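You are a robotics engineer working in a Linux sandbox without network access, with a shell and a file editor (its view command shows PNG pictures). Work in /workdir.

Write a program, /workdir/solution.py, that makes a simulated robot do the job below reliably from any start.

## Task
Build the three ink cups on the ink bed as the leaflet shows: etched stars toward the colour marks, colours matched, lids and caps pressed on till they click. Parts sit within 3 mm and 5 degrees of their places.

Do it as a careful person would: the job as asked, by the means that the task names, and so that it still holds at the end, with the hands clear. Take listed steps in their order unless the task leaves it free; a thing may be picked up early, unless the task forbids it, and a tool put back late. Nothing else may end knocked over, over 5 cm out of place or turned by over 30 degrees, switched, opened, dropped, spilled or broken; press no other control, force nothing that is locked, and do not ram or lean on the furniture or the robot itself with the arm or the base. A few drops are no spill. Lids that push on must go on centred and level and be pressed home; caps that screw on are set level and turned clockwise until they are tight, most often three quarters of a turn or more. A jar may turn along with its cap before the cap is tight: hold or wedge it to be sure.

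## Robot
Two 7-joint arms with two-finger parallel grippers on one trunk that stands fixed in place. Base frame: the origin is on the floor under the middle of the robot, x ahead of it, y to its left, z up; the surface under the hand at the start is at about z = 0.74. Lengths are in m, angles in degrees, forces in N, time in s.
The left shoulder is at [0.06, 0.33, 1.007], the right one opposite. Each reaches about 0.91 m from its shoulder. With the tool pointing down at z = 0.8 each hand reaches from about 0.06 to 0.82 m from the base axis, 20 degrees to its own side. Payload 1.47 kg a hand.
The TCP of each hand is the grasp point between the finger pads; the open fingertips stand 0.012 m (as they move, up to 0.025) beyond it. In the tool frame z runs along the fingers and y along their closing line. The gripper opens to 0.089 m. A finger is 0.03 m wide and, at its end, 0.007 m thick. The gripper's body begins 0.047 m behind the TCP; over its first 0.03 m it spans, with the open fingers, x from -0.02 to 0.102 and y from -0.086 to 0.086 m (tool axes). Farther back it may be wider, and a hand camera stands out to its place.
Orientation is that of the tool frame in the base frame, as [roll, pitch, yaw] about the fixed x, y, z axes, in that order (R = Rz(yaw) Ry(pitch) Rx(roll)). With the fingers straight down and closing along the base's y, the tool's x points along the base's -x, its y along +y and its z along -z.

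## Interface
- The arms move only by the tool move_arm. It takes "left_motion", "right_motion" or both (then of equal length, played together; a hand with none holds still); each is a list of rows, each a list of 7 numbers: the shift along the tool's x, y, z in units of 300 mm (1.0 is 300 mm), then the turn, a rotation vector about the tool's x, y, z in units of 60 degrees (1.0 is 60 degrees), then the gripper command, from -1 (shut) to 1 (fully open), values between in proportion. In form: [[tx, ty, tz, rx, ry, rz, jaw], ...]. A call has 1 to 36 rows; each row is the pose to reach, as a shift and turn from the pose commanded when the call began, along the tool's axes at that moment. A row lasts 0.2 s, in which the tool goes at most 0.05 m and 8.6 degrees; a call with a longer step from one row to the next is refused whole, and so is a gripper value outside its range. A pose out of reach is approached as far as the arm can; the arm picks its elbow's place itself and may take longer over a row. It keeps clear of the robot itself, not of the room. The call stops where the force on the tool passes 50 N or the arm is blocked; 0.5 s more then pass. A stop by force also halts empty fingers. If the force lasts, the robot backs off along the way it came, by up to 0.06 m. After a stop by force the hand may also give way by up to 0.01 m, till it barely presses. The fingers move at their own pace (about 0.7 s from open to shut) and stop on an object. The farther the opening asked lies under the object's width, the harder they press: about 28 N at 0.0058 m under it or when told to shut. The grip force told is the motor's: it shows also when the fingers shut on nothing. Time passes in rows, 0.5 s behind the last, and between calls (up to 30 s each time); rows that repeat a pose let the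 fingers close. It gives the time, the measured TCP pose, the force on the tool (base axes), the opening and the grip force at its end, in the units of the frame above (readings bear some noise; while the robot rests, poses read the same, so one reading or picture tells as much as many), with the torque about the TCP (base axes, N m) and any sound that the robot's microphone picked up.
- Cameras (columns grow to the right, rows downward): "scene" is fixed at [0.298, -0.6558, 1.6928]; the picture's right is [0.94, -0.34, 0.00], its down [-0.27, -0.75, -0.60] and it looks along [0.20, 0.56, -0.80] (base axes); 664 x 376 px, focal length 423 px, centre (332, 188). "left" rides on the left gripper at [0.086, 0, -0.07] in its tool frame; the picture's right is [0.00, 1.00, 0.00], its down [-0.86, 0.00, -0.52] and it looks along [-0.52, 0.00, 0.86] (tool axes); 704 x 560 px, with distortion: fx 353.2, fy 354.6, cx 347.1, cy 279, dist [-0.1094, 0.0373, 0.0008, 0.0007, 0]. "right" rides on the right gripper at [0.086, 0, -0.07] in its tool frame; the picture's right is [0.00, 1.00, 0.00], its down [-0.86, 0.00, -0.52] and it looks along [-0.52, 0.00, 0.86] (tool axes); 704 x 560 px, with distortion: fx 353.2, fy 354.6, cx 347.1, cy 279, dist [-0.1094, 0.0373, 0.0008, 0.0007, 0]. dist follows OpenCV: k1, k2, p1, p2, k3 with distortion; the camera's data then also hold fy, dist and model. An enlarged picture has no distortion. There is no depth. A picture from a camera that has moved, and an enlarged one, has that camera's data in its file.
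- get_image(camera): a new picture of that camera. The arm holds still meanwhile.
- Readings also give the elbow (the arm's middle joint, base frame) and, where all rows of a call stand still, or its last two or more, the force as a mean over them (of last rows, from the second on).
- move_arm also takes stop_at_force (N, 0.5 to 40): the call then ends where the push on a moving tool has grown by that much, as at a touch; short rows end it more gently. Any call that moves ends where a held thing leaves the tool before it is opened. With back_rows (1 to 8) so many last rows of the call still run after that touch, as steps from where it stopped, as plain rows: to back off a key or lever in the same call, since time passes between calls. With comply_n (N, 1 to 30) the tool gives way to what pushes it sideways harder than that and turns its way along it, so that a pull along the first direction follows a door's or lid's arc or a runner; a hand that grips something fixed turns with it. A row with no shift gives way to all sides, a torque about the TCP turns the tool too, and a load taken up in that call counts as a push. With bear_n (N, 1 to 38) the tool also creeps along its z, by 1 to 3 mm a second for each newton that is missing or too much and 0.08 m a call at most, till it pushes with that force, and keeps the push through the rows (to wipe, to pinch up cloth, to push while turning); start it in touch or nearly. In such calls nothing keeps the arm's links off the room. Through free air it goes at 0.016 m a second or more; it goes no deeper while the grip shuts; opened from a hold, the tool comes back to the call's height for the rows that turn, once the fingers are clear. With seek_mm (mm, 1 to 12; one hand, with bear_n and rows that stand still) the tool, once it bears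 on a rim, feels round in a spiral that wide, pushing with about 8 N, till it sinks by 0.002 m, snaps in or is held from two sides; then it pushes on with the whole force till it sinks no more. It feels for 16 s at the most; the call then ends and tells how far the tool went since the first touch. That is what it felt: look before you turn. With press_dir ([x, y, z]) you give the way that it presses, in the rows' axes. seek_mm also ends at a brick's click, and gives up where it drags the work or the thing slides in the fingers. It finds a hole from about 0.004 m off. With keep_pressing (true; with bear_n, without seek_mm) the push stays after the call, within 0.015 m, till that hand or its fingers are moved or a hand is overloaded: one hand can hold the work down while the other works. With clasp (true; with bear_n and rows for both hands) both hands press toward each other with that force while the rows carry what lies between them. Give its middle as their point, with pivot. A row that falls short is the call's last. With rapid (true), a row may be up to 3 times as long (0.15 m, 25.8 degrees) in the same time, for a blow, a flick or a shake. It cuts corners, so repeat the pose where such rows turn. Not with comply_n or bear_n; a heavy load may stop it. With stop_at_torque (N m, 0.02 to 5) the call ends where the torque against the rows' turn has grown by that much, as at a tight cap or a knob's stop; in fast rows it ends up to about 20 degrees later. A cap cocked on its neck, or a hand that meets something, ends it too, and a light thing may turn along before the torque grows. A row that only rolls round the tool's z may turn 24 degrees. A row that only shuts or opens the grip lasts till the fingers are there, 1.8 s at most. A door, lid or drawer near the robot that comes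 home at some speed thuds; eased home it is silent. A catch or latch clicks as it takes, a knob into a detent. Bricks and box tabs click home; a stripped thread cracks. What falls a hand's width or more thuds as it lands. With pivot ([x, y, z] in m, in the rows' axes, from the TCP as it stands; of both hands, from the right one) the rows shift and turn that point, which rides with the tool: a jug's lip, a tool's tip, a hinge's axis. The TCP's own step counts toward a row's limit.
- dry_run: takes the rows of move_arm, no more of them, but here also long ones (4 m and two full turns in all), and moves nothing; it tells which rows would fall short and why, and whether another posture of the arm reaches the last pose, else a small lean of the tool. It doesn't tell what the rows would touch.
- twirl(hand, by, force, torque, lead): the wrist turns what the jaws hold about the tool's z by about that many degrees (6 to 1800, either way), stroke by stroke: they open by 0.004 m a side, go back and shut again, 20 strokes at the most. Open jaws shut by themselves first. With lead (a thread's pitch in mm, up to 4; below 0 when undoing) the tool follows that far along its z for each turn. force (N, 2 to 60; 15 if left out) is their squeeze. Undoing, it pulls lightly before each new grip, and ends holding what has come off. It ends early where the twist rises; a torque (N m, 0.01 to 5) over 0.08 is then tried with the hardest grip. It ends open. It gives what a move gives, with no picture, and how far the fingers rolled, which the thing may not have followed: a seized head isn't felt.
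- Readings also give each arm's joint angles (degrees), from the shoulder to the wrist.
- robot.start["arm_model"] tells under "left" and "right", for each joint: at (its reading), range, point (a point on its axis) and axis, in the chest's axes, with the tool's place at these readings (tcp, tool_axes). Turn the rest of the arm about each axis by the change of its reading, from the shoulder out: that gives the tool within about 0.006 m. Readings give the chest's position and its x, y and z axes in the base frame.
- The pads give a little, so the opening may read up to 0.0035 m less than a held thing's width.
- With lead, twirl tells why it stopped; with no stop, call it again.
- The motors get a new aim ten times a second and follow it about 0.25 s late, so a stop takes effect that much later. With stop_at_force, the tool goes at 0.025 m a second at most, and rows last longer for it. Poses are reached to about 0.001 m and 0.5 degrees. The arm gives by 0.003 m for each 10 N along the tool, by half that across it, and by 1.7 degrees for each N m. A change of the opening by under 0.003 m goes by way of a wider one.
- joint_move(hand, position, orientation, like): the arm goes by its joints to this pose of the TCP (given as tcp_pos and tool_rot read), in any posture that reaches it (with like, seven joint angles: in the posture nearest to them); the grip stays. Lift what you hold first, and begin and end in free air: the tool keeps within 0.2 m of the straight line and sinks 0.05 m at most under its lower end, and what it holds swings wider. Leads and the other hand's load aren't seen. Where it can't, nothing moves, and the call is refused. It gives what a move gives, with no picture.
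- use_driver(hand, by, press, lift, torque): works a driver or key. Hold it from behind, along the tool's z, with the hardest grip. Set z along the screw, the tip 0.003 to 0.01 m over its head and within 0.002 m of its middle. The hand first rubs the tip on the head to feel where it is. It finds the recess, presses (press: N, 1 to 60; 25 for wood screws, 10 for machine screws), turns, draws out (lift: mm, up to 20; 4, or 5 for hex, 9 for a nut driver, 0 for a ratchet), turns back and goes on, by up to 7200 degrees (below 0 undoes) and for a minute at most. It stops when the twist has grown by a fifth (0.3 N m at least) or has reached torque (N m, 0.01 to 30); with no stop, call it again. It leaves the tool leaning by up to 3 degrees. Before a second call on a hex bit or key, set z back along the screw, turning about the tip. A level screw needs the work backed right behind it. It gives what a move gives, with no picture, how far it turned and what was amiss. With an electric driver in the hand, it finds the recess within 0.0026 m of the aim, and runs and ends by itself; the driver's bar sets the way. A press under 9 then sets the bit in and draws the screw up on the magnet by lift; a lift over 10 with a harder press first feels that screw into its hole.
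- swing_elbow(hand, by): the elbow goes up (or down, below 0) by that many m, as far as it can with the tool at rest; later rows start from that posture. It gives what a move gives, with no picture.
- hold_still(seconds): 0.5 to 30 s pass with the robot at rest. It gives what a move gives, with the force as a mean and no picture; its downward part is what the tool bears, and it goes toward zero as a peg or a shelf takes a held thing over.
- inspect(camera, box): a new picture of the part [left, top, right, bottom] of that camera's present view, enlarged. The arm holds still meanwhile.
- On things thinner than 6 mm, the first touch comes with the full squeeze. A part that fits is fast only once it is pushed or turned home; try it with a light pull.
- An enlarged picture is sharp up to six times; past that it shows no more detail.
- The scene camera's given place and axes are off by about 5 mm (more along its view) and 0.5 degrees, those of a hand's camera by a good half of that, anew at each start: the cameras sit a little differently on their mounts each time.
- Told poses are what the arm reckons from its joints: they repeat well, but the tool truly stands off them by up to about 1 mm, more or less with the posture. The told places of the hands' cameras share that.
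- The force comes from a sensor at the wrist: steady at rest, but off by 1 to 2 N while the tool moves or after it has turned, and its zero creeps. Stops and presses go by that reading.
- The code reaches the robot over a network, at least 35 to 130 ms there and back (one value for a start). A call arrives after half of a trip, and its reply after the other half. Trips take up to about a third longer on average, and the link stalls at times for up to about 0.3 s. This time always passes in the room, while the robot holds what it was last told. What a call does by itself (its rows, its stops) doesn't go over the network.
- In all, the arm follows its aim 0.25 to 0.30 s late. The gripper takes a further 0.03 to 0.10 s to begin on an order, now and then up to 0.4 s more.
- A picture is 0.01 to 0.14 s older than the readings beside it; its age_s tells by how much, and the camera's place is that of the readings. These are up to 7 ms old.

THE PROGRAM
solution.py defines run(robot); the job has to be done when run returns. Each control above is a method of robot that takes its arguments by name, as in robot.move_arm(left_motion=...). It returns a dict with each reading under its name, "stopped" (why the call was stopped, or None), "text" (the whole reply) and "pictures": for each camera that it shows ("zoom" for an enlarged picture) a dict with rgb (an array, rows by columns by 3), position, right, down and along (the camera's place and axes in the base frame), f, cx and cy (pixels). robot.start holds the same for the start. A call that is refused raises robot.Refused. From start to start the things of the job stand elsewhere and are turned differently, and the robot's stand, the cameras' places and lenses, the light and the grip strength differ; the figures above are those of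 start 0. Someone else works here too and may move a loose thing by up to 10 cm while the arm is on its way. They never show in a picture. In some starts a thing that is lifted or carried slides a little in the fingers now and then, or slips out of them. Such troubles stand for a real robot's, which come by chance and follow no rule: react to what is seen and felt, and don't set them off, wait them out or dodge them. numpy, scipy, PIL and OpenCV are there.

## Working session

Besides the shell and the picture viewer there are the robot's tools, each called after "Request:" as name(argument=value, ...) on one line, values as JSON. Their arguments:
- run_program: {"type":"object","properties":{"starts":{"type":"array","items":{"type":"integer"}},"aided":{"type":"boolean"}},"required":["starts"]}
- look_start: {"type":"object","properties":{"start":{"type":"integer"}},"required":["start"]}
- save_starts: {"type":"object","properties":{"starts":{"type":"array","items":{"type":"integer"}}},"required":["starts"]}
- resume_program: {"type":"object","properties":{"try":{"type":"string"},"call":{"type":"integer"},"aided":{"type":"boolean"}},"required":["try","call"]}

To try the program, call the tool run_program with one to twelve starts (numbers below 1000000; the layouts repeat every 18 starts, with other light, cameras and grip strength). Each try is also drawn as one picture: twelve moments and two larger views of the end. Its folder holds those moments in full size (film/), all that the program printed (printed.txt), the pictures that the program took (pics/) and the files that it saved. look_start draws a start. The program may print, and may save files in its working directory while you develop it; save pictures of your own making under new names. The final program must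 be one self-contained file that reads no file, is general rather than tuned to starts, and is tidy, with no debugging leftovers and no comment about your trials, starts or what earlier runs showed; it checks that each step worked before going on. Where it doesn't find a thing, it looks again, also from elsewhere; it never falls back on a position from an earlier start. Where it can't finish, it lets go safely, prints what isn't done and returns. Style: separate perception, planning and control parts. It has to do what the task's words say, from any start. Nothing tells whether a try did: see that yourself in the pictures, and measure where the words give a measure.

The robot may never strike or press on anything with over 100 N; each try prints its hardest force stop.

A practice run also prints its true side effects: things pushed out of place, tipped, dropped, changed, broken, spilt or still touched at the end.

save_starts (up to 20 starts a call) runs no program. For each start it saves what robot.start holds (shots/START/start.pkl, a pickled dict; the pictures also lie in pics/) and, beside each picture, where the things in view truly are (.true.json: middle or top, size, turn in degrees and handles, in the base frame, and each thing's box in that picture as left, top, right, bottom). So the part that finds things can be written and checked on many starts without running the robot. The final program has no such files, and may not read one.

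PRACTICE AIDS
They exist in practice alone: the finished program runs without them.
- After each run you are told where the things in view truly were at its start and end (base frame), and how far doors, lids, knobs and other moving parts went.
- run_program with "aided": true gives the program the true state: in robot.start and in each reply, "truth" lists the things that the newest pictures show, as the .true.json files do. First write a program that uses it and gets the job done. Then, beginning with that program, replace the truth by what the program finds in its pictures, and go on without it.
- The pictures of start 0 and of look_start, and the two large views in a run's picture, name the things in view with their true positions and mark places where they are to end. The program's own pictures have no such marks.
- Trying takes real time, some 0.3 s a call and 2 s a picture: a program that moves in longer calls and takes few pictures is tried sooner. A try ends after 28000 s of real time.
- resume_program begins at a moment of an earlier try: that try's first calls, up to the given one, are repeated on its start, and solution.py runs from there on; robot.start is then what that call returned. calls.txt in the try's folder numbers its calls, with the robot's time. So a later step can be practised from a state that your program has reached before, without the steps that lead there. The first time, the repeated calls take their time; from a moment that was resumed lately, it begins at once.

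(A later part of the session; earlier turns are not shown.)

```bash
cd /workdir; wc -l src/*.py dev/hooks.py; cat src/a_models.py
```

```text
   416 src/a_models.py
   704 src/b_perception.py
   589 src/c_planning.py
   487 src/d_control.py
    76 dev/hooks.py
  2272 total
"""Builds the three ink cups on the ink bed, in the order of the leaflet.

The file has four parts: models of the things and of the hand, perception,
planning and control. Lengths are in mm and angles in degrees throughout.
A thing's pose is a 4 x 4 matrix. A hand's pose is a "stance":
[x, y, z, azimuth, lean, roll], where the azimuth is the side on which the
hand's camera stands and a positive lean tips the fingers toward that side.
"""
from copy import copy
from dataclasses import dataclass, replace
from functools import cached_property, lru_cache
from itertools import product

import cv2
import numpy as np
from scipy.spatial import ConvexHull
from scipy.spatial.transform import Rotation

# ============================================================================
# Geometry
# ============================================================================

UP = np.array([0.0, 0.0, 1.0])


def pose_of(place=(0, 0, 0), axes=np.eye(3)):
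    pose = np.eye(4)
    pose[:3, :3], pose[:3, 3] = axes, place
    return pose


def turned(vector):
    """The rotation matrix of a rotation vector."""
    return Rotation.from_rotvec(vector, degrees=True).as_matrix()


def upright(x, y, z, yaw=0.0):
    return pose_of((x, y, z), turned(yaw * UP))


def inverse(pose):
    return pose_of(-pose[:3, 3] @ pose[:3, :3], pose[:3, :3].T)


def carried(pose, points):
    return np.asarray(points, float) @ pose[:3, :3].T + pose[:3, 3]


def nudge(twist, frame):
    """The motion by a shift and a turn that are given in a frame's axes."""
    return frame @ pose_of(twist[:3], turned(twist[3:])) @ inverse(frame)


def twist_of(pose):
    return np.r_[pose[:3, 3], Rotation.from_matrix(pose[:3, :3]).as_rotvec(degrees=True)]


def bearing(vector):
    return float(np.degrees(np.arctan2(vector[1], vector[0])))


def yaw_of(pose):
    return bearing(pose[:3, 0])


def slant_of(pose):
    return float(np.degrees(np.arccos(np.clip(pose[2, 2], -1, 1))))


def wrapped(angle):
    return (angle + 180) % 360 - 180


def gap(a, b):
    """The level distance between two poses."""
    return float(np.linalg.norm(a[:2, 3] - b[:2, 3]))


def attitude(azimuth, lean=0.0, roll=0.0):
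    turn = Rotation.from_euler('ZXY', [azimuth, roll, -lean], degrees=True)
    return turn.as_matrix() * [1, -1, -1]


def tool_pose(stance):
    return pose_of(stance[:3], attitude(*stance[3:]))


def stance_of(pose, near_azimuth):
    turn = Rotation.from_matrix(pose[:3, :3] * [1, -1, -1])
    azimuth, roll, pitch = turn.as_euler('ZXY', degrees=True)
    return np.r_[pose[:3, 3], near_azimuth + wrapped(azimuth - near_azimuth), -pitch, roll]


def shifted(stance, shift):
    return stance + np.r_[shift, 0, 0, 0]


# ============================================================================
# Models of the things and of the hand
# ============================================================================

def outside_by(excess):
    """Signed distance from how far points exceed each of a solid's bounds."""
    return np.linalg.norm(np.maximum(excess, 0), axis=-1) + np.minimum(excess.max(-1), 0)


class Block:
    def __init__(self, x, y, z):
        self.low, self.high = np.array([x, y, z], float).T

    def distance(self, points):
        return outside_by(np.maximum(self.low - points, points - self.high))

    def corners(self):
        return np.array(list(product(*zip(self.low, self.high))))


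class Tube:
    def __init__(self, inner, outer, z, at=(0, 0)):
        self.inner, self.outer, self.z, self.at = inner or -outer, outer, z, at

    def distance(self, points):
        r = np.hypot(points[..., 0] - self.at[0], points[..., 1] - self.at[1])
        z = points[..., 2]
        return outside_by(np.stack([np.maximum(self.inner - r, r - self.outer),
                                    np.maximum(self.z[0] - z, z - self.z[1])], -1))

    def corners(self):
        return np.vstack([circle(self.outer, z, self.at, 16)[:, :3] for z in self.z])


class Tent:
    """A card that stands folded like a roof, with its front foot along y."""

    def __init__(self, width, length, rise):
        self.half, self.sin, self.cos = width / 2, np.sin(np.radians(rise)), np.cos(np.radians(rise))
        self.ridge, self.height = length * self.cos, length * self.sin

    def distance(self, points):
        x, y, z = np.moveaxis(points, -1, 0)
        slope = z * self.cos + (np.abs(x - self.ridge) - self.ridge) * self.sin
        return np.maximum.reduce([slope, np.abs(y) - self.half, z - self.height])

    def corners(self):
        section = (0, 0), (self.ridge, self.height), (2 * self.ridge, 0)
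        return np.array([(x, y, z) for x, z in section for y in (-self.half, self.half)])


def circle(radius, z, at=(0, 0), count=None):
    """Samples of a level circle, as rows of a point and its tangent."""
    angle = np.linspace(0, 2 * np.pi, count or max(12, int(radius * 1.8)), endpoint=False)
    cos, sin, zero = np.cos(angle), np.sin(angle), 0 * angle
    return np.c_[at[0] + radius * cos, at[1] + radius * sin, zero + z, -sin, cos, zero]


def line(start, end, spacing=4.0):
    start, end = np.array(start, float), np.array(end, float)
    length = np.linalg.norm(end - start)
    count = max(1, int(length / spacing))
    share = (np.arange(count)[:, None] + 0.5) / count
    return np.c_[start + (end - start) * share, np.tile((end - start) / length, (count, 1))]


def polygon(corners, z, spacing=4.0):
    return np.vstack([line((*a, z), (*b, z), spacing)
                      for a, b in zip(corners, np.roll(corners, -1, 0))])


def rectangle(x, y, z, spacing=4.0):
    return polygon([(x[0], y[0]), (x[1], y[0]), (x[1], y[1]), (x[0], y[1])], z, spacing)


@dataclass(eq=False)
class Shape:
    """What a kind of thing looks like; its origin is under its middle."""
    name: str
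    solids: list
    outline: np.ndarray        # level edges that stand out from above
    details: np.ndarray        # its other edges
    skin: np.ndarray           # points that show its colour
    walls: tuple = ()          # round walls as (radius, from z, to z)
    is_round: bool = True

    def __post_init__(self):
        self.edges = np.vstack([self.outline, self.details])
        self.corners = np.vstack([solid.corners() for solid in self.solids])
        self.height = self.corners[:, 2].max()
        self.radius = np.linalg.norm(self.corners[:, :2], axis=1).max()
        self.level = float(np.median(self.outline[:, 2]))

    @cached_property
    def surface(self):
        """Points all over the outside."""
        ticks = [np.linspace(low, high, int((high - low) / 5) + 2)
                 for low, high in zip(self.corners.min(0), self.corners.max(0))]
        points = np.array(list(product(*ticks)))
        return np.vstack([self.corners, self.edges[:, :3], points[np.abs(self.distance(points) + 0.9) < 1]])

    def resting(self, axes):
        """The pose in which it has these axes and touches the plane z = 0, with its middle over the origin."""
        middle = self.height / 2 * axes[:, 2]
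        return pose_of((-middle[0], -middle[1], -(self.corners @ axes[2]).min()), axes)

    def distance(self, points):
        return np.minimum.reduce([solid.distance(points) for solid in self.solids])

    def edges_from(self, eye):
        """The edges, with the round walls' flanks as seen from a point."""
        flanks = []
        for (radius, low, high), side in product(self.walls, (-1, 1)):
            if np.hypot(*eye[:2]) > radius + 8:
                angle = np.arctan2(eye[1], eye[0]) + side * np.arccos(radius / np.hypot(*eye[:2]))
                foot = radius * np.cos(angle), radius * np.sin(angle)
                flanks.append(line((*foot, low), (*foot, high), 3.0))
        return np.vstack([self.edges] + flanks)


def turned_shape(name, solids, outline, details, skin, walls):
    def circles(rims):
        return np.vstack([circle(*rim) for rim in rims])
    return Shape(name, solids, circles(outline), circles(details), circles(skin)[:, :3], walls)


TABLE_HEIGHT = 740.0
PITCH = 88.0
STATIONS = (PITCH, 0.0, -PITCH)
BED_HEIGHT = 16.0
CUP_X = 20.0
PINS = ((36.0, 142.0), (36.0, -142.0))
RIB_X, RIB_WIDTH = 33.6, 4.8
STAR_X = -33.0


def mark_points(station):
    return np.array([(x, station + y, 0) for x in (-69, -66, -63) for y in range(-18, 19, 6)], float)


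def bed_shape():
    outline = [rectangle((-77.4, 65.4), (-157.3, 157.3), -0.6, 9.0)]
    solids = [Block((-77.4, 65.4), (-157.3, 157.3), (-BED_HEIGHT, -0.3)),
              Block((-18, 6), (-180, 180), (-BED_HEIGHT, -8))]
    for pin in PINS:
        solids += [Tube(0, 9, (0, 11), pin), Tube(0, 3, (0, 25), pin)]
    fences = []
    for y in STATIONS:
        outline.append(rectangle((-73.1, -59.0), (y - 24, y + 24), 0.0))
        for end in (-1, 1):
            solids.append(Block(sorted((end * 31, end * 53.3)), (y - 31.3, y + 31.3), (-1, 3.5)))
            fences += [line((end * x, y - 27, 4.1), (end * x, y + 27, 4.1), 6.0) for x in (50.8, 53.3)]
            fences += [line((end * 32, y + side, 4.1), (end * 49, y + side, 4.1))
                       for side in (-31.3, -28.7, 28.7, 31.3)]
    skin = np.vstack([mark_points(y) for y in STATIONS])
    return Shape('bed', solids, np.vstack(outline), np.vstack(fences), skin, is_round=False)


def plate_shape():
    angle = np.radians(np.arange(10) * 36)
    reach = np.where(np.arange(10) % 2, 5.45, 13.7)
    star = polygon(np.c_[STAR_X + reach * np.cos(angle), reach * np.sin(angle)], 10.3, 2.5)
    size = (-50, 50), (-28, 28)
    skin = np.array([(x, y, 10) for x in range(-12, 45, 8) for y in range(-20, 21, 10)], float)
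    return Shape('plate', [Block(*size, (0, 10))], rectangle((-49.5, 49.5), (-27.65, 27.65), 9.8),
                 np.vstack([star, rectangle(*size, 0.4)]), skin, is_round=False)


def frame_shape():
    rib = RIB_X - RIB_WIDTH / 2, RIB_X + RIB_WIDTH / 2
    outline = [circle(25.75, 2.2, (-2.7, y)) for y in STATIONS] + [rectangle((-35.8, 35.9), (-154, 154), 2.2, 8.0)]
    details = [circle(3.6, 2, (13.3, y)) for _, y in PINS] + [rectangle(rib, (-154, 154), 20, 8.0)]
    solids = [Block((-36, 36), (-154, 154), (0, 2)), Block(rib, (-154, 154), (0, 20))]
    skin = np.array([(x, y, 2) for x in range(-24, 25, 8) for y in (-125, -44, 44, 125)], float)
    return Shape('frame', solids, np.vstack(outline), np.vstack(details), skin, is_round=False)


def leaflet_shape():
    tent = Tent(421, 300, 60)

    def on_card(y, along):
        return along * tent.cos, y, 1.5 + along * tent.sin
    foot = line(on_card(-tent.half, 0), on_card(tent.half, 0), 6.0)
    sides = [line(on_card(y, 0), on_card(y, 200)) for y in (-tent.half, tent.half)]
    skin = np.array([on_card(y, 2.5) for y in range(-200, 201, 10)])
    return Shape('leaflet', [tent], foot, np.vstack(sides), skin, is_round=False)


BED, PLATE, FRAME, LEAFLET = bed_shape(), plate_shape(), frame_shape(), leaflet_shape()
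RING = turned_shape(
    'ring', [Tube(20.8, 24.9, (0, 12)), Tube(21.6, 24.0, (0, 13))],
    outline=[(25.05, 12.2), (20.9, 12.2)], details=[(25.05, 0.5), (20.9, 0.5)],
    skin=[(22.8, 13)], walls=[(24.9, 1, 12)])
BARREL = turned_shape(
    'barrel', [Tube(16.85, 20.4, (0, 7)), Tube(16.85, 24.9, (6.5, 37)),
               Tube(21.2, 24.9, (7, 42)), Tube(21.6, 23.9, (7, 43))],
    outline=[(24.9, 42), (21.4, 43)], details=[(16.85, 37), (16.85, 0), (20.3, 0.4), (24.9, 7)],
    skin=[(22.8, 43), (19, 37)], walls=[(24.9, 8, 41)])
CORE = turned_shape(
    'core', [Tube(0, 13, (0, 15)), Tube(0, 7, (0, 36)), Tube(0, 20.45, (35, 38)), Tube(0, 6, (36, 54))],
    outline=[(20.35, 38)], details=[(20.3, 35.1), (5.8, 53.3), (12.85, 14.5), (12.85, 0.5)],
    skin=[(11, 38), (16, 38)], walls=[(13, 1, 14), (6, 39, 53), (7, 16, 34)])
LID = turned_shape(
    'lid', [Tube(25.3, 28.4, (0, 20.6)), Tube(22, 28.4, (6, 20.6)),
            Tube(3.9, 25.9, (20, 23.1)), Tube(3.9, 6, (20, 30))],
    outline=[(28.4, 20.8)],
    details=[(28.4, 0.3), (25.3, 0.1), (21.9, 5.9), (21.8, 19.8), (3.8, 19.9), (26.1, 23.4), (3.8, 30.1), (5.8, 29.9)],
    skin=[(13, 23.1), (21, 23.1)], walls=[(28.4, 1, 20)])
CAP = turned_shape(
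    'cap', [Tube(0, 9, (0, 13.5)), Tube(0, 7.7, (0, 15))],
    outline=[(8.9, 13.9, (0, 0), 28)], details=[(8.9, 0.1, (0, 0), 28), (6.6, 0, (0, 0), 20)],
    skin=[(3, 15), (6, 15)], walls=[(9, 1, 13)])

STOCK = {PLATE: 3, FRAME: 1, RING: 3, BARREL: 3, CORE: 3, LID: 3, CAP: 3, LEAFLET: 1}
COLOURED = (BARREL, LID)
CLICKING = (LID, CAP)
REST_TILTS = {PLATE: (0, 180), FRAME: (0,), RING: (0, 90), BARREL: (0, 90, 180),
              CORE: (0, 78, 180), LID: (0, 90, 161, 180), CAP: (0, 90, 180)}
STEADY_TILTS = {PLATE: 60, FRAME: 0, RING: 35, BARREL: 18, CORE: 12, LID: 32, CAP: 24}  # it falls back on its foot
GRIP_WIDTHS = {PLATE: 56, FRAME: RIB_WIDTH, RING: 50, BARREL: 50, CORE: 12, LID: 57, CAP: 18}


@dataclass(eq=False)
class Thing:
    shape: Shape
    pose: np.ndarray
    colour: str = None
    score: float = 1.0
    built: bool = False
    lost: bool = False
    clicked: bool = False

    @property
    def middle(self):
        return carried(self.pose, self.shape.height / 2 * UP)

    @property
    def corners(self):
        return carried(self.pose, self.shape.corners)

    def distance(self, points):
        return self.shape.distance(carried(inverse(self.pose), points))

    def plan_distance(self, points):
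        """How far points lie outside this thing as seen from above."""
        local = carried(inverse(self.pose), points * [1, 1, 0] + self.pose[2, 3] * UP)
        if self.shape.is_round:
            return np.linalg.norm(local[..., :2], axis=-1) - self.shape.radius
        return self.shape.distance(local * [1, 1, 0] + (self.shape.corners[:, 2].min() + 1) * UP)

    def at_rest(self, z):
        """The pose that it takes when it is let go on a level surface."""
        slant, axis = slant_of(self.pose), np.cross(UP, self.pose[:3, 2])
        tilt = min(REST_TILTS[self.shape], key=lambda option: abs(option - slant))
        axes = turned((tilt - slant) * axis / (np.linalg.norm(axis) + 1e-12)) @ self.pose[:3, :3]
        return pose_of((*self.middle[:2], z)) @ self.shape.resting(axes)

    def covers(self, other):
        return self.plan_distance(other.pose[:3, 3]) < 0

    def __str__(self):
        return f'{self.colour} {self.shape.name}' if self.shape in COLOURED else self.shape.name


class Table:
    """The table top: its height and its convex outline, given anticlockwise."""

    def __init__(self, z, outline):
        along = np.roll(outline, -1, 0) - outline
        self.z, self.outline = z, outline
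        self.inward = along[:, ::-1] * [-1, 1] / np.linalg.norm(along, axis=1, keepdims=True)
        self.levels = (self.inward * outline).sum(1)

    def margin(self, points):
        """How far points lie inside the outline."""
        return (points[..., :2] @ self.inward.T - self.levels).min(-1)


FULL_OPENING = 88.8
FINGER_HALF_WIDTH = 15.0
CAMERA_PLACE = np.array([86.0, 0.0, -70.0])
CAMERA_ALONG = np.array([-0.517, 0.0, 0.856])


def fingertip(opening):
    """How far the fingertips stand beyond the TCP; they swing on 55 mm links."""
    return np.sqrt(55 ** 2 - ((opening - 18) / 2) ** 2) - 30


def finger_pieces(opening):
    """Corners of the convex pieces of both fingers, in the tool's frame."""
    pad, tip = opening / 2, fingertip(opening)
    elbow_y, elbow_z = np.interp(opening, (0, 22, 58, 89), (53, 63, 77, 87)), -38 - opening ** 2 / 290
    sections = [
        (FINGER_HALF_WIDTH, [(pad, tip), (pad + 7, tip), (pad + 7, tip - 8), (pad, tip - 8)]),
        (FINGER_HALF_WIDTH, [(pad, tip - 7.5), (pad + 14, tip - 7.5), (pad + 14, tip - 42), (pad, tip - 42)]),
        (12, [(pad, tip - 36), (pad + 24, tip - 36), (pad + 26, tip - 56), (pad, tip - 56)]),
        (9, [(pad + 20, tip - 42), (elbow_y, elbow_z), (elbow_y, elbow_z - 12), (12, -62), (pad, tip - 50)])]
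    return [np.array([(x, side * y, z) for x in (-half, half) for y, z in section])
            for half, section in sections for side in (-1, 1)]


def fingertip_shape():
    """The edges of the open fingers that stand out against the table in the hand's own camera."""
    rounding = 0.4
    pad, tip, half = FULL_OPENING / 2 + rounding, fingertip(FULL_OPENING) - rounding, FINGER_HALF_WIDTH - rounding
    strokes = [((-12, pad, tip), (10, pad, tip)), ((-half, pad, tip - 3), (-half, pad, tip - 30)),
               ((half, pad + 1.2, tip), (half, pad + 5, tip))]
    edges = np.vstack([line(*np.multiply(stroke, (1, side, 1)), 0.8) for stroke in strokes for side in (-1, 1)])
    return Shape('fingertips', [PALM], edges, edges[:0], edges[:0, :3], is_round=False)


PALM = Block((-23, 23), (-52, 52), (-62, -45))
FINGERTIPS = fingertip_shape()
HAND_BODY = [Block((-23, 23), (-52, 52), (-95, -45)), Block((-38, 38), (-52, 52), (-250, -95)),
             Block((-58, -33), (-20, 20), (-120, -75)), Block((74, 112), (-16, 16), (-100, -60)),
             Block((30, 80), (-8, 8), (-140, -100))]

PARKED_HAND = turned_shape('hand', [Tube(0, 130, (-50, 300))], [(130, 0)], [(130, 0)], [(0, 0)], [])
```

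```bash
cd /workdir; cat src/c_planning.py
```

```text
# ============================================================================
# Planning
# ============================================================================

@dataclass(eq=False)
class Step:
    """One step of the leaflet: a part goes on a base, at a place given in the base's frame."""
    shape: Shape
    station: int                # None for the frame, which spans all three
    base: Shape
    place: tuple
    catch: float                # how much too high the part stands when it has missed its seat
    lead: float                 # from how high above its seat it can touch something

    @property
    def key(self):
        return self.shape, self.station

    @property
    def base_key(self):
        return self.base, self.station if self.base.is_round else None

    def is_done_by(self, part, seat, leeway):
        """Whether a part sits in the seat; the leeway widens what counts as level and down."""
        offset = twist_of(inverse(seat) @ part.pose)
        if self.shape in CLICKING:
            return part.clicked and np.abs(offset[:3]).max() < 3 * leeway
        square = self.shape.is_round or abs(offset[5]) < 3
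        return square and gap(part.pose, seat) < 3 and offset[2] < 1.4 * leeway and slant_of(part.pose) < 1.8 * leeway

    def is_felt_home(self, touch, height, leeway):
        """Whether a part is down, by its height over the seat or by how far it has sunk since its first touch."""
        slack = leeway + (2.5 if self.shape is FRAME else 1.3)
        return height < slack or height < slack + 2 and touch - height > self.catch - 1

    def __str__(self):
        where = '' if self.station is None else f' of the {("left", "middle", "right")[self.station]} cup'
        return f'the {self.shape.name}{where}'


def leaflet_stages():
    """The leaflet's steps in their order; those of one stage may come in any order."""
    def stage(shape, base, catch, lead, place):
        return [Step(shape, k, base, place(y), catch, lead) for k, y in enumerate(STATIONS)]
    return [stage(PLATE, BED, 4.3, 5, lambda y: (0, y, 0)),
            [Step(FRAME, None, BED, (22.7, 0, 11), 14, 16)],
            stage(RING, FRAME, 3, 4, lambda y: (-2.7, y, -1)),
            stage(BARREL, RING, 7, 8, lambda y: (0, 0, 6)),
            stage(CORE, BARREL, 6.5, 42, lambda y: (0, 0, 2)),
            stage(LID, BARREL, 6, 20, lambda y: (0, 0, 37)),
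            stage(CAP, LID, 6.5, 7, lambda y: (0, 0, 24))]


STAGES = leaflet_stages()
PLAY = 12.0     # how much wider than a thing the fingers open round it


def stages_left(seated):
    stages = [[step for step in stage if step.key not in seated] for stage in STAGES]
    return [stage for stage in stages if stage]


def lattice(corners, spacing):
    """Balls, as rows of a middle and a radius, that stand for a convex piece."""
    share = np.linspace(0, 1, int(np.ptp(corners, axis=0).max() / spacing) + 2)[:, None, None, None]
    points = (corners[:, None] * share + corners * (1 - share)).reshape(-1, 3)
    points = points[np.unique(np.rint(points / spacing), axis=0, return_index=True)[1]]
    points = np.vstack([points, corners])
    return np.c_[points, np.full(len(points), max(0.0, spacing - 6) / 3)]


@lru_cache(maxsize=None)
def hand_balls(opening):
    fingers = [lattice(piece, spacing) for piece, spacing in zip(finger_pieces(opening), (4, 4, 6, 6, 9, 9, 10, 10))]
    return np.vstack(fingers + [lattice(block.corners(), 15) for block in HAND_BODY])


@lru_cache(maxsize=None)
def outermost_balls(width):
    """Those that can be the hand's lowest while it shuts on a thing of this width."""
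    balls = np.vstack([hand_balls(round(width)), hand_balls(round(width + PLAY))])
    return balls[ConvexHull(balls[:, :3]).vertices]


@dataclass(eq=False)
class Grip:
    entry: np.ndarray           # the tool in the thing's frame as the fingers shut
    hold: np.ndarray            # and once the thing has lined up with the pads
    width: float
    cost: float
    sink: float = 0.0           # how much deeper the fingers feel for something to rest on
    spread: float = 3.0         # by how much more than the width the shut fingers may stand open

    @property
    def opening(self):
        return self.width + PLAY

    def is_shut_on_it(self, opening):
        return self.width - min(4.0, self.width / 3) < opening < self.width + self.spread


def pinch(place, width, azimuth, lean):
    """The tool pose whose pads take an upright line from this point upward."""
    sine = np.sin(np.radians(lean))
    rise = min(2.5, FINGER_HALF_WIDTH * abs(sine))
    forward = rise / sine - np.sign(sine) * FINGER_HALF_WIDTH if sine else 0.0
    axes = attitude(azimuth, lean)
    return pose_of(place + rise * UP - axes @ (forward, 0, fingertip(width)), axes)


def rib_grips():
    """Grips on the frame's rib, right down on its sheet; one that comes in rolled tips the frame over to the pads."""
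    grips = []
    for azimuth, lean, roll, y in product((-90, 90), (0, 10, 20, 30, 40), range(-36, 37, 6), range(-60, 61, 20)):
        hold = pinch(np.array([RIB_X, y, 5.0]), RIB_WIDTH, azimuth, lean)
        entry = nudge(np.r_[0, 0, 0, roll, 0, 0], upright(RIB_X, y, 13, azimuth)) @ hold
        lowest = carried(entry, np.vstack(finger_pieces(RIB_WIDTH + PLAY)[:2]))[:, 2].min()
        deeper = pose_of((0, 0, (2.0 - lowest) / entry[2, 2]))
        cost = (lean / 25) ** 2 + (roll / 18) ** 2 + (y / 35) ** 2
        grips.append(Grip(entry @ deeper, hold @ deeper, RIB_WIDTH, cost, sink=3.0, spread=9.0))
    return grips


@lru_cache(maxsize=None)
def grips_of(shape):
    """The grips with which a thing can be fitted into its seat."""
    if shape is FRAME:
        return rib_grips()
    width = GRIP_WIDTHS[shape]
    heights = {PLATE: [2.5], RING: [2.5, 5], BARREL: [22], CORE: [39.5, 42.5], LID: [3], CAP: [2.5]}[shape]
    ways = [(0, 0)] if shape.is_round else product((0, 180), (0, -12, 12))
    grips = []
    for (azimuth, x), z, lean in product(ways, heights, (-15, 0, 10, 20, 28, 35, 42, 50, 57)):
        pose = pinch(np.array([x, 0, z]), width, azimuth, lean)
        grips.append(Grip(pose, pose, width, (lean / 20) ** 2 + (x / 10) ** 2 + (z - heights[0]) / 10 + (lean < 0)))
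    return grips


@lru_cache(maxsize=None)
def all_grips_of(shape):
    """Those, and grips from all round on a thing's flanks for when it does not stand upright."""
    flanks = [(2 * radius, line(low * UP, high * UP, 0.5)[:, :3], 0) for radius, low, high in shape.walls]
    if shape is PLATE:
        flanks = [(GRIP_WIDTHS[PLATE], line((-40, 0, 5), (40, 0, 5), 0.5)[:, :3], azimuth) for azimuth in (0, 180)]
    grips = list(grips_of(shape))
    ways = product(flanks, (0.15, 0.5, 0.85), range(-180, 180, 10), (-11, 0, 11), (3, 7, 13))
    for (width, flank, azimuth), share, lean, across, depth in ways:
        axes, anchor, tip = attitude(azimuth, lean), flank[int(share * len(flank))], fingertip(width)
        pose = pose_of(anchor - axes @ (across, 0, tip - depth), axes)
        x, _, z = carried(inverse(pose), flank).T
        held = flank[(np.abs(x) < FINGER_HALF_WIDTH) & (z < tip)]
        fingers = np.vstack([hand_balls(round(width + play)) for play in (3, PLAY)])
        if len(held) >= 10 and (shape.distance(carried(pose, fingers[:, :3])) - fingers[:, 3]).min() > 0.8:
            lever = np.linalg.norm(held.mean(0) - shape.height / 2 * UP)
            grips.append(Grip(pose, pose, width, 1.0 + 40 / len(held) + 3 / depth + (lever / 18) ** 2))
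    return grips


class Reach:
    """Which tool poses one arm can take."""
    TO_WRIST, WRIST_OFFSET = 247.0, 76.0
    SHORTEST, EASY, LONGEST = 215.0, 615.0, 640.0      # from the shoulder to the wrist's joint
    TWIST = 170.0                                      # of the azimuth against the arm's heading

    def __init__(self, shoulder):
        self.shoulder = shoulder
        self.parking = np.array([shoulder[0] + 290, shoulder[1] * 1.3, 1000, 0, 10, 0])

    def wrist(self, poses):
        along = poses[..., :3, 2]
        behind = poses[..., :3, 3] - self.TO_WRIST * along
        aside = self.shoulder - behind
        aside = aside - along * (aside * along).sum(-1, keepdims=True)
        return behind + self.WRIST_OFFSET * aside / np.linalg.norm(aside, axis=-1, keepdims=True)

    def stretch(self, poses):
        return np.linalg.norm(self.wrist(poses) - self.shoulder, axis=-1)

    def heading(self, places):
        way = places[..., :3] - self.shoulder
        return np.degrees(np.arctan2(way[..., 1], way[..., 0]))

    def distance(self, place):
        return np.linalg.norm((place[:3] - self.shoulder)[:2])

    def cost(self, poses):
        """How awkward it is to work at these poses and just above them; infinite out of reach."""
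        stretch = np.maximum(self.stretch(poses), self.stretch(pose_of(40 * UP) @ poses))
        azimuth = np.degrees(np.arctan2(poses[..., 0, 1], -poses[..., 1, 1]))
        twist = np.abs(wrapped(azimuth - self.heading(poses[..., 3])))
        cost = (np.maximum(stretch - self.EASY, 0) / 18) ** 2 + (np.maximum(300 - stretch, 0) / 70) ** 2
        possible = (stretch > self.SHORTEST) & (stretch < self.LONGEST) & (twist < self.TWIST)
        return np.where(possible, cost + (twist / 170) ** 2, np.inf)

    def stance(self, pose):
        return stance_of(pose, self.heading(pose[:3, 3]))

    def nearer(self, stance, by):
        way = (self.shoulder - stance[:3]) * [1, 1, 0]
        return shifted(stance, by * way / np.linalg.norm(way))

    def drawn_in(self, stance):
        """The stance, moved level toward the shoulder as far as it must be."""
        for _ in range(8):
            excess = self.stretch(tool_pose(stance)) - self.LONGEST
            if excess < 0.1:
                break
            stance = self.nearer(stance, excess)
        return stance


def arm_balls(reach, pose, opening, load=None):
    """Balls that stand for the hand, for the forearm and for what the hand holds at this pose."""
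    balls = hand_balls(round(opening))
    if load is not None:
        points = carried(load.pose, load.shape.surface)
        balls = np.vstack([balls, np.c_[points, np.zeros(len(points))]])
    wrist = reach.wrist(pose)
    forearm = wrist + np.linspace(0, 0.4, 6)[:, None] * (reach.shoulder - wrist)
    return np.vstack([np.c_[carried(pose, balls[:, :3]), balls[:, 3]], np.c_[forearm, np.full(6, 60.0)]])


def clearances(balls, things, table):
    """The balls' distances from the table and from each thing that is near them."""
    lowest = balls[:, 2] - balls[:, 3]
    gaps = [lowest.min() - table.z]
    for thing in things:
        corners = thing.corners
        near = (balls[:, :3] + balls[:, 3:] > corners.min(0) - 30) & (balls[:, :3] - balls[:, 3:] < corners.max(0) + 30)
        near = balls[near.all(1)]
        if len(near):
            gaps.append((thing.distance(near[:, :3]) - near[:, 3]).min())
    return np.array(gaps)


SPINS = np.array([upright(0, 0, 0, yaw) for yaw in range(0, 360, 10)])


def spins_of(shape, pose):
    """The poses that are all the same to a thing of this shape; the first has its y axis level."""
    return pose @ upright(0, 0, 0, bearing(pose[2])) @ SPINS if shape.is_round else pose[None]


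class Site:
    """The ways in which the hands can take a thing that has one of these poses, or set it down so.

    The cost of the tool's lean is 1 at the angle given as steep. A thing may be let go from as high as
    the drop, where the hand would else touch the table. Coming things count as if they were there.
    """

    def __init__(self, planner, thing, poses, grips, taking=False, steep=np.inf, drop=0.0, costs=0.0, coming=()):
        self.planner, self.thing, self.pose, self.grips, self.coming = planner, thing, poses[0], grips, list(coming)
        self.poses = poses @ np.array([grip.entry if taking else grip.hold for grip in grips])[:, None]
        widths, lift = np.array([grip.width for grip in grips]), np.zeros(self.poses.shape[:2])
        for width in set(widths):
            balls, heights = outermost_balls(width), self.poses[widths == width, :, 2]
            lowest = (heights[..., :3] @ balls[:, :3].T - balls[:, 3]).min(-1) + heights[..., 3]
            lift[widths == width] = np.maximum(planner.world.table.z + 1.2 - lowest, 0)
        self.poses[..., 2, 3] += lift
        roll, lean = np.degrees(np.arccos(np.clip(-self.poses[..., 2, 1:3], -1, 1))).transpose(2, 0, 1) - [[[90]], [[0]]]
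        ease = np.where((lift <= drop + 0.5) & (np.abs(roll) < 40) & (lean < 85),
                        costs + lift / 3 + (roll / 25) ** 2 + (lean / steep) ** 2, np.inf)
        self.costs = {hand: ease + reach.cost(self.poses) for hand, reach in planner.reaches.items()}
        self.bounds = {hand: costs.min(1) for hand, costs in self.costs.items()}
        self.grip_costs = np.array([grip.cost for grip in grips])
        self.stands = {}

    def stand(self, hand, index):
        """The cost and the tool pose of the best way with this hand and grip."""
        if (hand, index) not in self.stands:
            best, costs = (np.inf, None), self.costs[hand][index]
            others = self.planner.obstacles(hand, self.thing) + self.coming
            for spin in np.argsort(costs)[:len(SPINS)]:
                if costs[spin] >= best[0]:
                    break
                pose = self.poses[index, spin]
                cost = costs[spin] + self.planner.crowding(hand, pose, self.grips[index], others)
                best = (cost, pose) if cost < best[0] else best
            self.stands[hand, index] = best
        return self.stands[hand, index]

    def least_cost(self):
        least = np.inf
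        for bound, hand, index in ranked({hand: self.grip_costs + self.bounds[hand] for hand in self.bounds}):
            if bound < least:
                least = min(least, self.grip_costs[index] + self.stand(hand, index)[0])
        return least


class InHand:
    """Stands for the site of a thing that a hand holds already."""

    def __init__(self, hand, thing, grip):
        self.thing, self.pose, self.grips = thing, thing.pose, [grip]
        self.bounds, self.grip_costs = {hand: np.zeros(1)}, np.zeros(1)

    def stand(self, hand, index):
        return 0.0, None


def ranked(bounds):
    return sorted((bound, hand, index) for hand in bounds for index, bound in enumerate(bounds[hand]) if bound < np.inf)


@dataclass(eq=False)
class Carry:
    """One hand takes a thing at one tool pose and sets it down at another."""
    cost: float
    thing: Thing
    hand: str
    grip: Grip
    pick: np.ndarray
    put: np.ndarray
    step: Step = None           # the step that it does; without one the thing is left on the table

    @property
    def goal(self):
        """The thing as it is let go."""
        return replace(self.thing, pose=self.put @ inverse(self.grip.hold))


class Planner:
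    """Chooses what to carry next, and the hands, grips, stops on the table and routes for it."""
    STOP_COST = 4.0
    ELBOW_ROOM = 300.0          # between a working hand and a parked one
< truncated lines 328-343 >
... and gap(other.pose, pose) < self.ELBOW_ROOM for other in others):
            return np.inf
        gaps = clearances(arm_balls(self.reaches[hand], pose, grip.opening), others, self.world.table)
        repeats = sum(other == hand and np.abs(twist_of(inverse(pose) @ old)).max() < 15 for other, old in self.failed)
        return (np.maximum(9 - gaps[1:], 0) ** 2).sum() / 25 + 2.0 * repeats if gaps.min() > 1.0 else np.inf

    def can_stand(self, hand, stance, opening, thing=None):
        pose, reach = tool_pose(stance), self.reaches[hand]
        gaps = clearances(arm_balls(reach, pose, opening), self.obstacles(hand, thing), self.world.table)
        return gaps[0] > -2 and gaps[1:].min(initial=0) > -0.8 and reach.stretch(pose) < reach.LONGEST + 4

    def spare_room(self, hand, stance, opening, load=None):
        """How much farther from everything the hand and its load are than they must be on their way."""
        balls = arm_balls(self.reaches[hand], tool_pose(stance), opening, load)
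        berth = 18 if load is None else 11 + load.shape.radius / 10
        return clearances(balls, self.obstacles(hand), self.world.table).min() - berth

    def free_spots(self, thing, apart=25):
        """Poses on the table at which a thing would lie so far apart from all others."""
        shape, table = thing.shape, self.world.table
        places = grid(520, 40) + (560, self.world.bed.pose[1, 3], table.z)
        places = places[(table.margin(places) > 110) & (places[:, 0] > 370) & (places[:, 0] < 770)]
        outline = np.vstack([shape.outline[::3, :3], shape.skin[::3]]) * [1, 1, 0]
        spots = []
        for yaw in [0] if shape.is_round else range(0, 360, 30):
            points = places[:, None] + outline @ turned(yaw * UP).T
            room = np.min([other.plan_distance(points).min(1) for other in self.world.things if other is not thing], 0)
            spots += [upright(*place, yaw) for place in places[(room > apart) & (table.margin(points).min(1) > 90)]]
        return spots

    # Carries

    def site(self, thing, pose, **options):
        return Site(self, thing, spins_of(thing.shape, pose), grips_of(thing.shape), **options)

    @staticmethod
    def bounds(source, target):
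        """For each hand and grip, a cost that a carry between two sites cannot undercut."""
        own = source.grip_costs + gap(source.pose, target.pose) / 600
        return {hand: own + source.bounds[hand] + target.bounds[hand] for hand in source.bounds}

    def carry(self, source, target, limit=np.inf):
        """The cheapest carry between two sites, if one costs less than the limit."""
        best = None
        for cost, hand, index in ranked(self.bounds(source, target)):
            for site in source, target:
                cost += site.stand(hand, index)[0] - site.bounds[hand][index] if cost < limit else 0
            if cost < limit:
                limit, best = cost, Carry(cost, source.thing, hand, source.grips[index],
                                          source.stand(hand, index)[1], target.stand(hand, index)[1])
        return best

    def carry_by_stop(self, source, target, limit=np.inf, coming=()):
        """The first of two carries by way of a stop on the table, if they cost less than the limit."""
        stops, best = [], None
        for spot in self.free_spots(source.thing):
            down, up = self.site(source.thing, spot), self.site(source.thing, spot, taking=True, coming=coming)
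            legs = [min(map(np.min, self.bounds(*leg).values())) for leg in ((source, down), (up, target))]
            stops.append((sum(legs) + self.STOP_COST, down, up))
        for rank, (bound, down, up) in enumerate(sorted(stops, key=lambda stop: stop[0])[:60]):
            if bound >= limit or best and rank > 12:
                break
            first = self.carry(source, down, limit - self.STOP_COST)
            second = first and self.carry(up, target, limit - self.STOP_COST - first.cost)
            if second:
                limit = first.cost + second.cost + self.STOP_COST
                best = replace(first, cost=limit)
        return best

    def fitting(self, step):
        """The first carry on the cheapest way by which a part gets to a step's seat."""
        seat, parts, best = self.world.seat_of(step), self.world.parts_for(step), None
        sites = [(self.site(part, part.pose, taking=True), self.site(part, seat, steep=18))
                 for part in [part for part in parts if self.world.is_astray(part)] or parts]
        for source, target in sites:
            best = self.carry(source, target, best.cost if best else np.inf) or best
        best = best and replace(best, step=step)
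        for least, source, target in sorted(((source.least_cost(), source, target) for source, target in sites),
                                            key=lambda option: option[0]):
            if least + target.least_cost() + self.STOP_COST + 0.5 < (best.cost if best else np.inf):
                best = self.carry_by_stop(source, target, best.cost if best else np.inf) or best
        return best

    def making_way(self, stages):
        """A carry that takes a part out of a nook that the stages to come would make, if there is such a part."""
        seats, coming = {key: thing.pose for key, thing in self.world.seated.items()}, []
        for step in (step for stage in stages for step in stage):
            seats[step.key] = seats[step.base_key] @ upright(*step.place)
            coming.append(Thing(step.shape, seats[step.key]))
        for part in self.world.loose():
            if part.shape is not stages[0][0].shape and self.world.bed.plan_distance(part.middle) < 160:
                now, later = (self.site(part, part.pose, taking=True, coming=things) for things in ((), coming))
                if later.least_cost() > now.least_cost() + self.STOP_COST:
                    carry = self.carry_by_stop(now, self.site(part, seats[part.shape, 1], steep=18), coming=coming)
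                    if carry is not None:
                        return carry
        return None

    def landing(self, source, spot, tilt):
        """The site from which a thing that is let go comes to rest on a spot at this tilt."""
        shape, spins = source.thing.shape, SPINS if source.thing.shape.is_round else SPINS[:1]
        shares, leeway = np.array([0, -0.5, 0.5, -1, 1]), STEADY_TILTS[shape]
        tilts = leeway * shares
        if tilt:
            headings = [reach.heading(spot[:3, 3]) for reach in self.reaches.values()]
            spins = [upright(0, 0, 0, heading + side) for heading in headings for side in (-90, 90)]
            tilts, shares = np.r_[tilt + 16 * shares, -tilt + 16 * shares], np.tile(shares, 2)
        poses = np.array([spot @ spin @ shape.resting(turned((0, angle, 0))) for spin in spins for angle in tilts])
        return Site(self, source.thing, poses, source.grips, steep=45, drop=10, costs=np.tile(4 * shares ** 2, len(spins)))

    def ways_down(self, source, tilts):
        """Carries that leave a thing on the table at one of these tilts, not far off, the cheapest first."""
        def remoteness(spot):
            return gap(spot, source.pose) / 2 + min(abs(self.reaches[hand].distance(spot[:3, 3]) - 500)
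                                                    for hand in source.bounds)

        for apart, choice in ((60, np.s_[:10]), (25, np.s_[:120:4])):
            spots = sorted(self.free_spots(source.thing, apart), key=remoteness)[choice]
            carries = [self.carry(source, self.landing(source, spot, tilt)) for spot in spots for tilt in tilts]
            if any(carries):
                break
        return sorted(filter(None, carries), key=lambda carry: carry.cost)

    def righting(self, thing, pose, stops):
        """The first carry of a way that leaves a thing upright on the table, after so many stops in other attitudes."""
        source = Site(self, thing, spins_of(thing.shape, pose), all_grips_of(thing.shape), taking=True, steep=45)
        grips = [grip for grip, *bounds in zip(source.grips, *source.bounds.values()) if min(bounds) < np.inf]
        if not grips or source.least_cost() == np.inf:
            return None
        source = Site(self, thing, spins_of(thing.shape, pose), grips, taking=True, steep=45)
        for carry in self.ways_down(source, REST_TILTS[thing.shape][1:] if stops else [0])[:4]:
            if not stops or self.righting(thing, carry.goal.at_rest(self.world.table.z), stops - 1):
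                return carry
        return None

    def tidying(self, things):
        """The first carry that helps to stand one of the things upright on a free spot."""
        carries = (self.righting(thing, thing.pose, stops) for thing in things for stops in range(3))
        return next(filter(None, carries), None)

    def way_out(self, hand, thing, grip):
        """A carry by which a hand sets what it holds down on the table, upright if it can."""
        source = InHand(hand, thing, grip)
        return next(iter(self.ways_down(source, [0]) or self.ways_down(source, REST_TILTS[thing.shape][1:])), None)

    def next_step(self, stage):
        """The row is filled from the end that is farther from the parts."""
        offsets = [part.middle[1] - self.world.bed.pose[1, 3] for step in stage for part in self.world.parts_for(step)]
        middle = [step for step in stage if step.station == 1 and len(stage) < 3]
        return (middle or stage)[-1 if sum(offsets) > 0 else 0]

    def next_carry(self, stages):
        """What to do next: stand fallen parts up, make way, fit a part, or else clear the room round one."""
        world, step = self.world, self.next_step(stages[0])
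        fallen = [part for part in world.loose() if world.is_astray(part) and part.shape is not FRAME]
        carry = self.tidying(sorted(fallen, key=lambda part: -part.middle[2]))
        if carry is None and step.shape is not PLATE:
            carry = self.making_way(stages)
        parts = world.parts_for(step)
        neighbours = [other for other in world.loose()
                      if any(other is not part and other.distance(part.corners).min() < 60 for part in parts)]
        return carry or self.fitting(step) or self.tidying(neighbours + parts)

    # Routes

    def lookout(self, hand, stance, opening, load=None):
        """A stance over a working one, from which the hand's camera sees the work past what it holds."""
        azimuth, lean = np.radians(stance[3:5])
        back = 0 if load is None else -60 * np.tan(max(lean, 0)) * np.array([np.cos(azimuth), np.sin(azimuth), 0])
        return self.first_clear(hand, shifted(stance, back + 85 * UP), opening, load)

    def first_clear(self, hand, stance, opening, load=None):
        """The lowest stance in reach, from this one upward, that keeps its distance from everything."""
        for _ in range(40):
            option = self.reaches[hand].drawn_in(stance)
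            room = self.spare_room(hand, option, opening, load)
            if room >= 0 or stance[2] > self.HIGH + 200:
                break
            stance = shifted(stance, np.clip(1 - room, 5, 25) * UP)
        return option

    def entry(self, hand, goal):
        """A high stance on the way from the parking place to a goal."""
        reach, stance = self.reaches[hand], np.r_[goal[:2], max(goal[2], self.HIGH), goal[3:5], 0]
        return self.first_clear(hand, reach.nearer(stance, max(reach.distance(stance) - 620, 0)), FULL_OPENING)

    def ways(self, hand, start, goal):
        """Level ways between two stances: straight, bent to either side, and by a place with room to turn."""
        reach, middle = self.reaches[hand], (start + goal) / 2
        aside = turned((bearing(goal - start) + 90) * UP)[:, 0]
        yield [start, goal]
        for offset in (-60, 60, -130, 130):
            yield [start, shifted(middle, offset * aside), goal]
        for depth in (120, 240):
            hub = reach.nearer(middle, min(depth, reach.distance(middle) - 380))[:3]
            yield [start, np.r_[hub, start[3:]], np.r_[hub, goal[3:]], goal]

    def route(self, hand, start, goal, opening, load=None):
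        """Stances that lead from the start over what is between to the goal; a load is carried low and gently."""
        reach, table = self.reaches[hand], self.world.table
        level, stride = (max(start[2], goal[2]), 40) if load is None else (min(start[2], goal[2]), 25)
        least, best = np.inf, None
        for way in self.ways(hand, *(np.r_[end[:2], level, end[3:]] for end in (start, goal))):
            stances = between(way, stride, 8)
            cost = len(stances) + sum(max(90 - table.margin(stance), 0) / 10 + max(330 - reach.distance(stance), 0) / 10
                                      for stance in stances if load is not None)
            heights = []
            for stance in stances:
                if cost < least:
                    heights.append(self.first_clear(hand, stance, opening, load)[2])
                    cost += (heights[-1] - level) / 12 if heights[-1] < self.HIGH + 200 else np.inf
            if cost < least:
                heights = np.max([np.r_[heights[:1], heights[:-1]], heights, np.r_[heights[1:], heights[-1:]]], 0)
                least, best = cost, [np.r_[stance[:2], z, stance[3:]] for stance, z in zip(stances, heights)]
        return best and [reach.drawn_in(stance) for stance in between([start, *best, goal], stride, 8)[1:] or [goal]]


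def between(stances, length, angle):
    """The stances, with others between them so that no step is longer than this."""
    path = [stances[0]]
    for start, end in zip(stances, stances[1:]):
        change = end - start
        count = int(np.ceil(max(np.linalg.norm(change[:3]) / length, np.abs(change[3:]).sum() / angle) - 1e-6))
        path += [start + change * (k + 1) / count for k in range(count)]
    return path


def stance_to_hold(load, pose, like):
    """The stance at which a held thing has a pose; a round one may be turned so as to keep the azimuth."""
    stance = stance_of(pose @ inverse(load.pose), like[3])
    if load.shape.is_round:
        turn = nudge(np.r_[0, 0, 0, 0, 0, like[3] - stance[3]], pose_of(pose[:3, 3]))
        stance = stance_of(turn @ pose @ inverse(load.pose), like[3])
    return stance


def approach_to(pick, thing, grip):
    """The stance just over a thing from which the open fingers come down along its sides."""
    pose = tool_pose(pick)
    across = (pose @ inverse(grip.entry) @ grip.hold)[:3, 1]
    rise = thing.corners[:, 2].max() - carried(pose, np.vstack(finger_pieces(grip.width)[:2]))[:, 2].min()
    return shifted(pick, min(rise + 12, 90) * (UP - across * across[2]))


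def viewpoint(point, azimuth, lean, distance):
    """The stance at which a point lies in the middle of the hand's picture."""
    return np.r_[point - attitude(azimuth, lean) @ (CAMERA_PLACE + distance * CAMERA_ALONG), azimuth, lean, 0]
```

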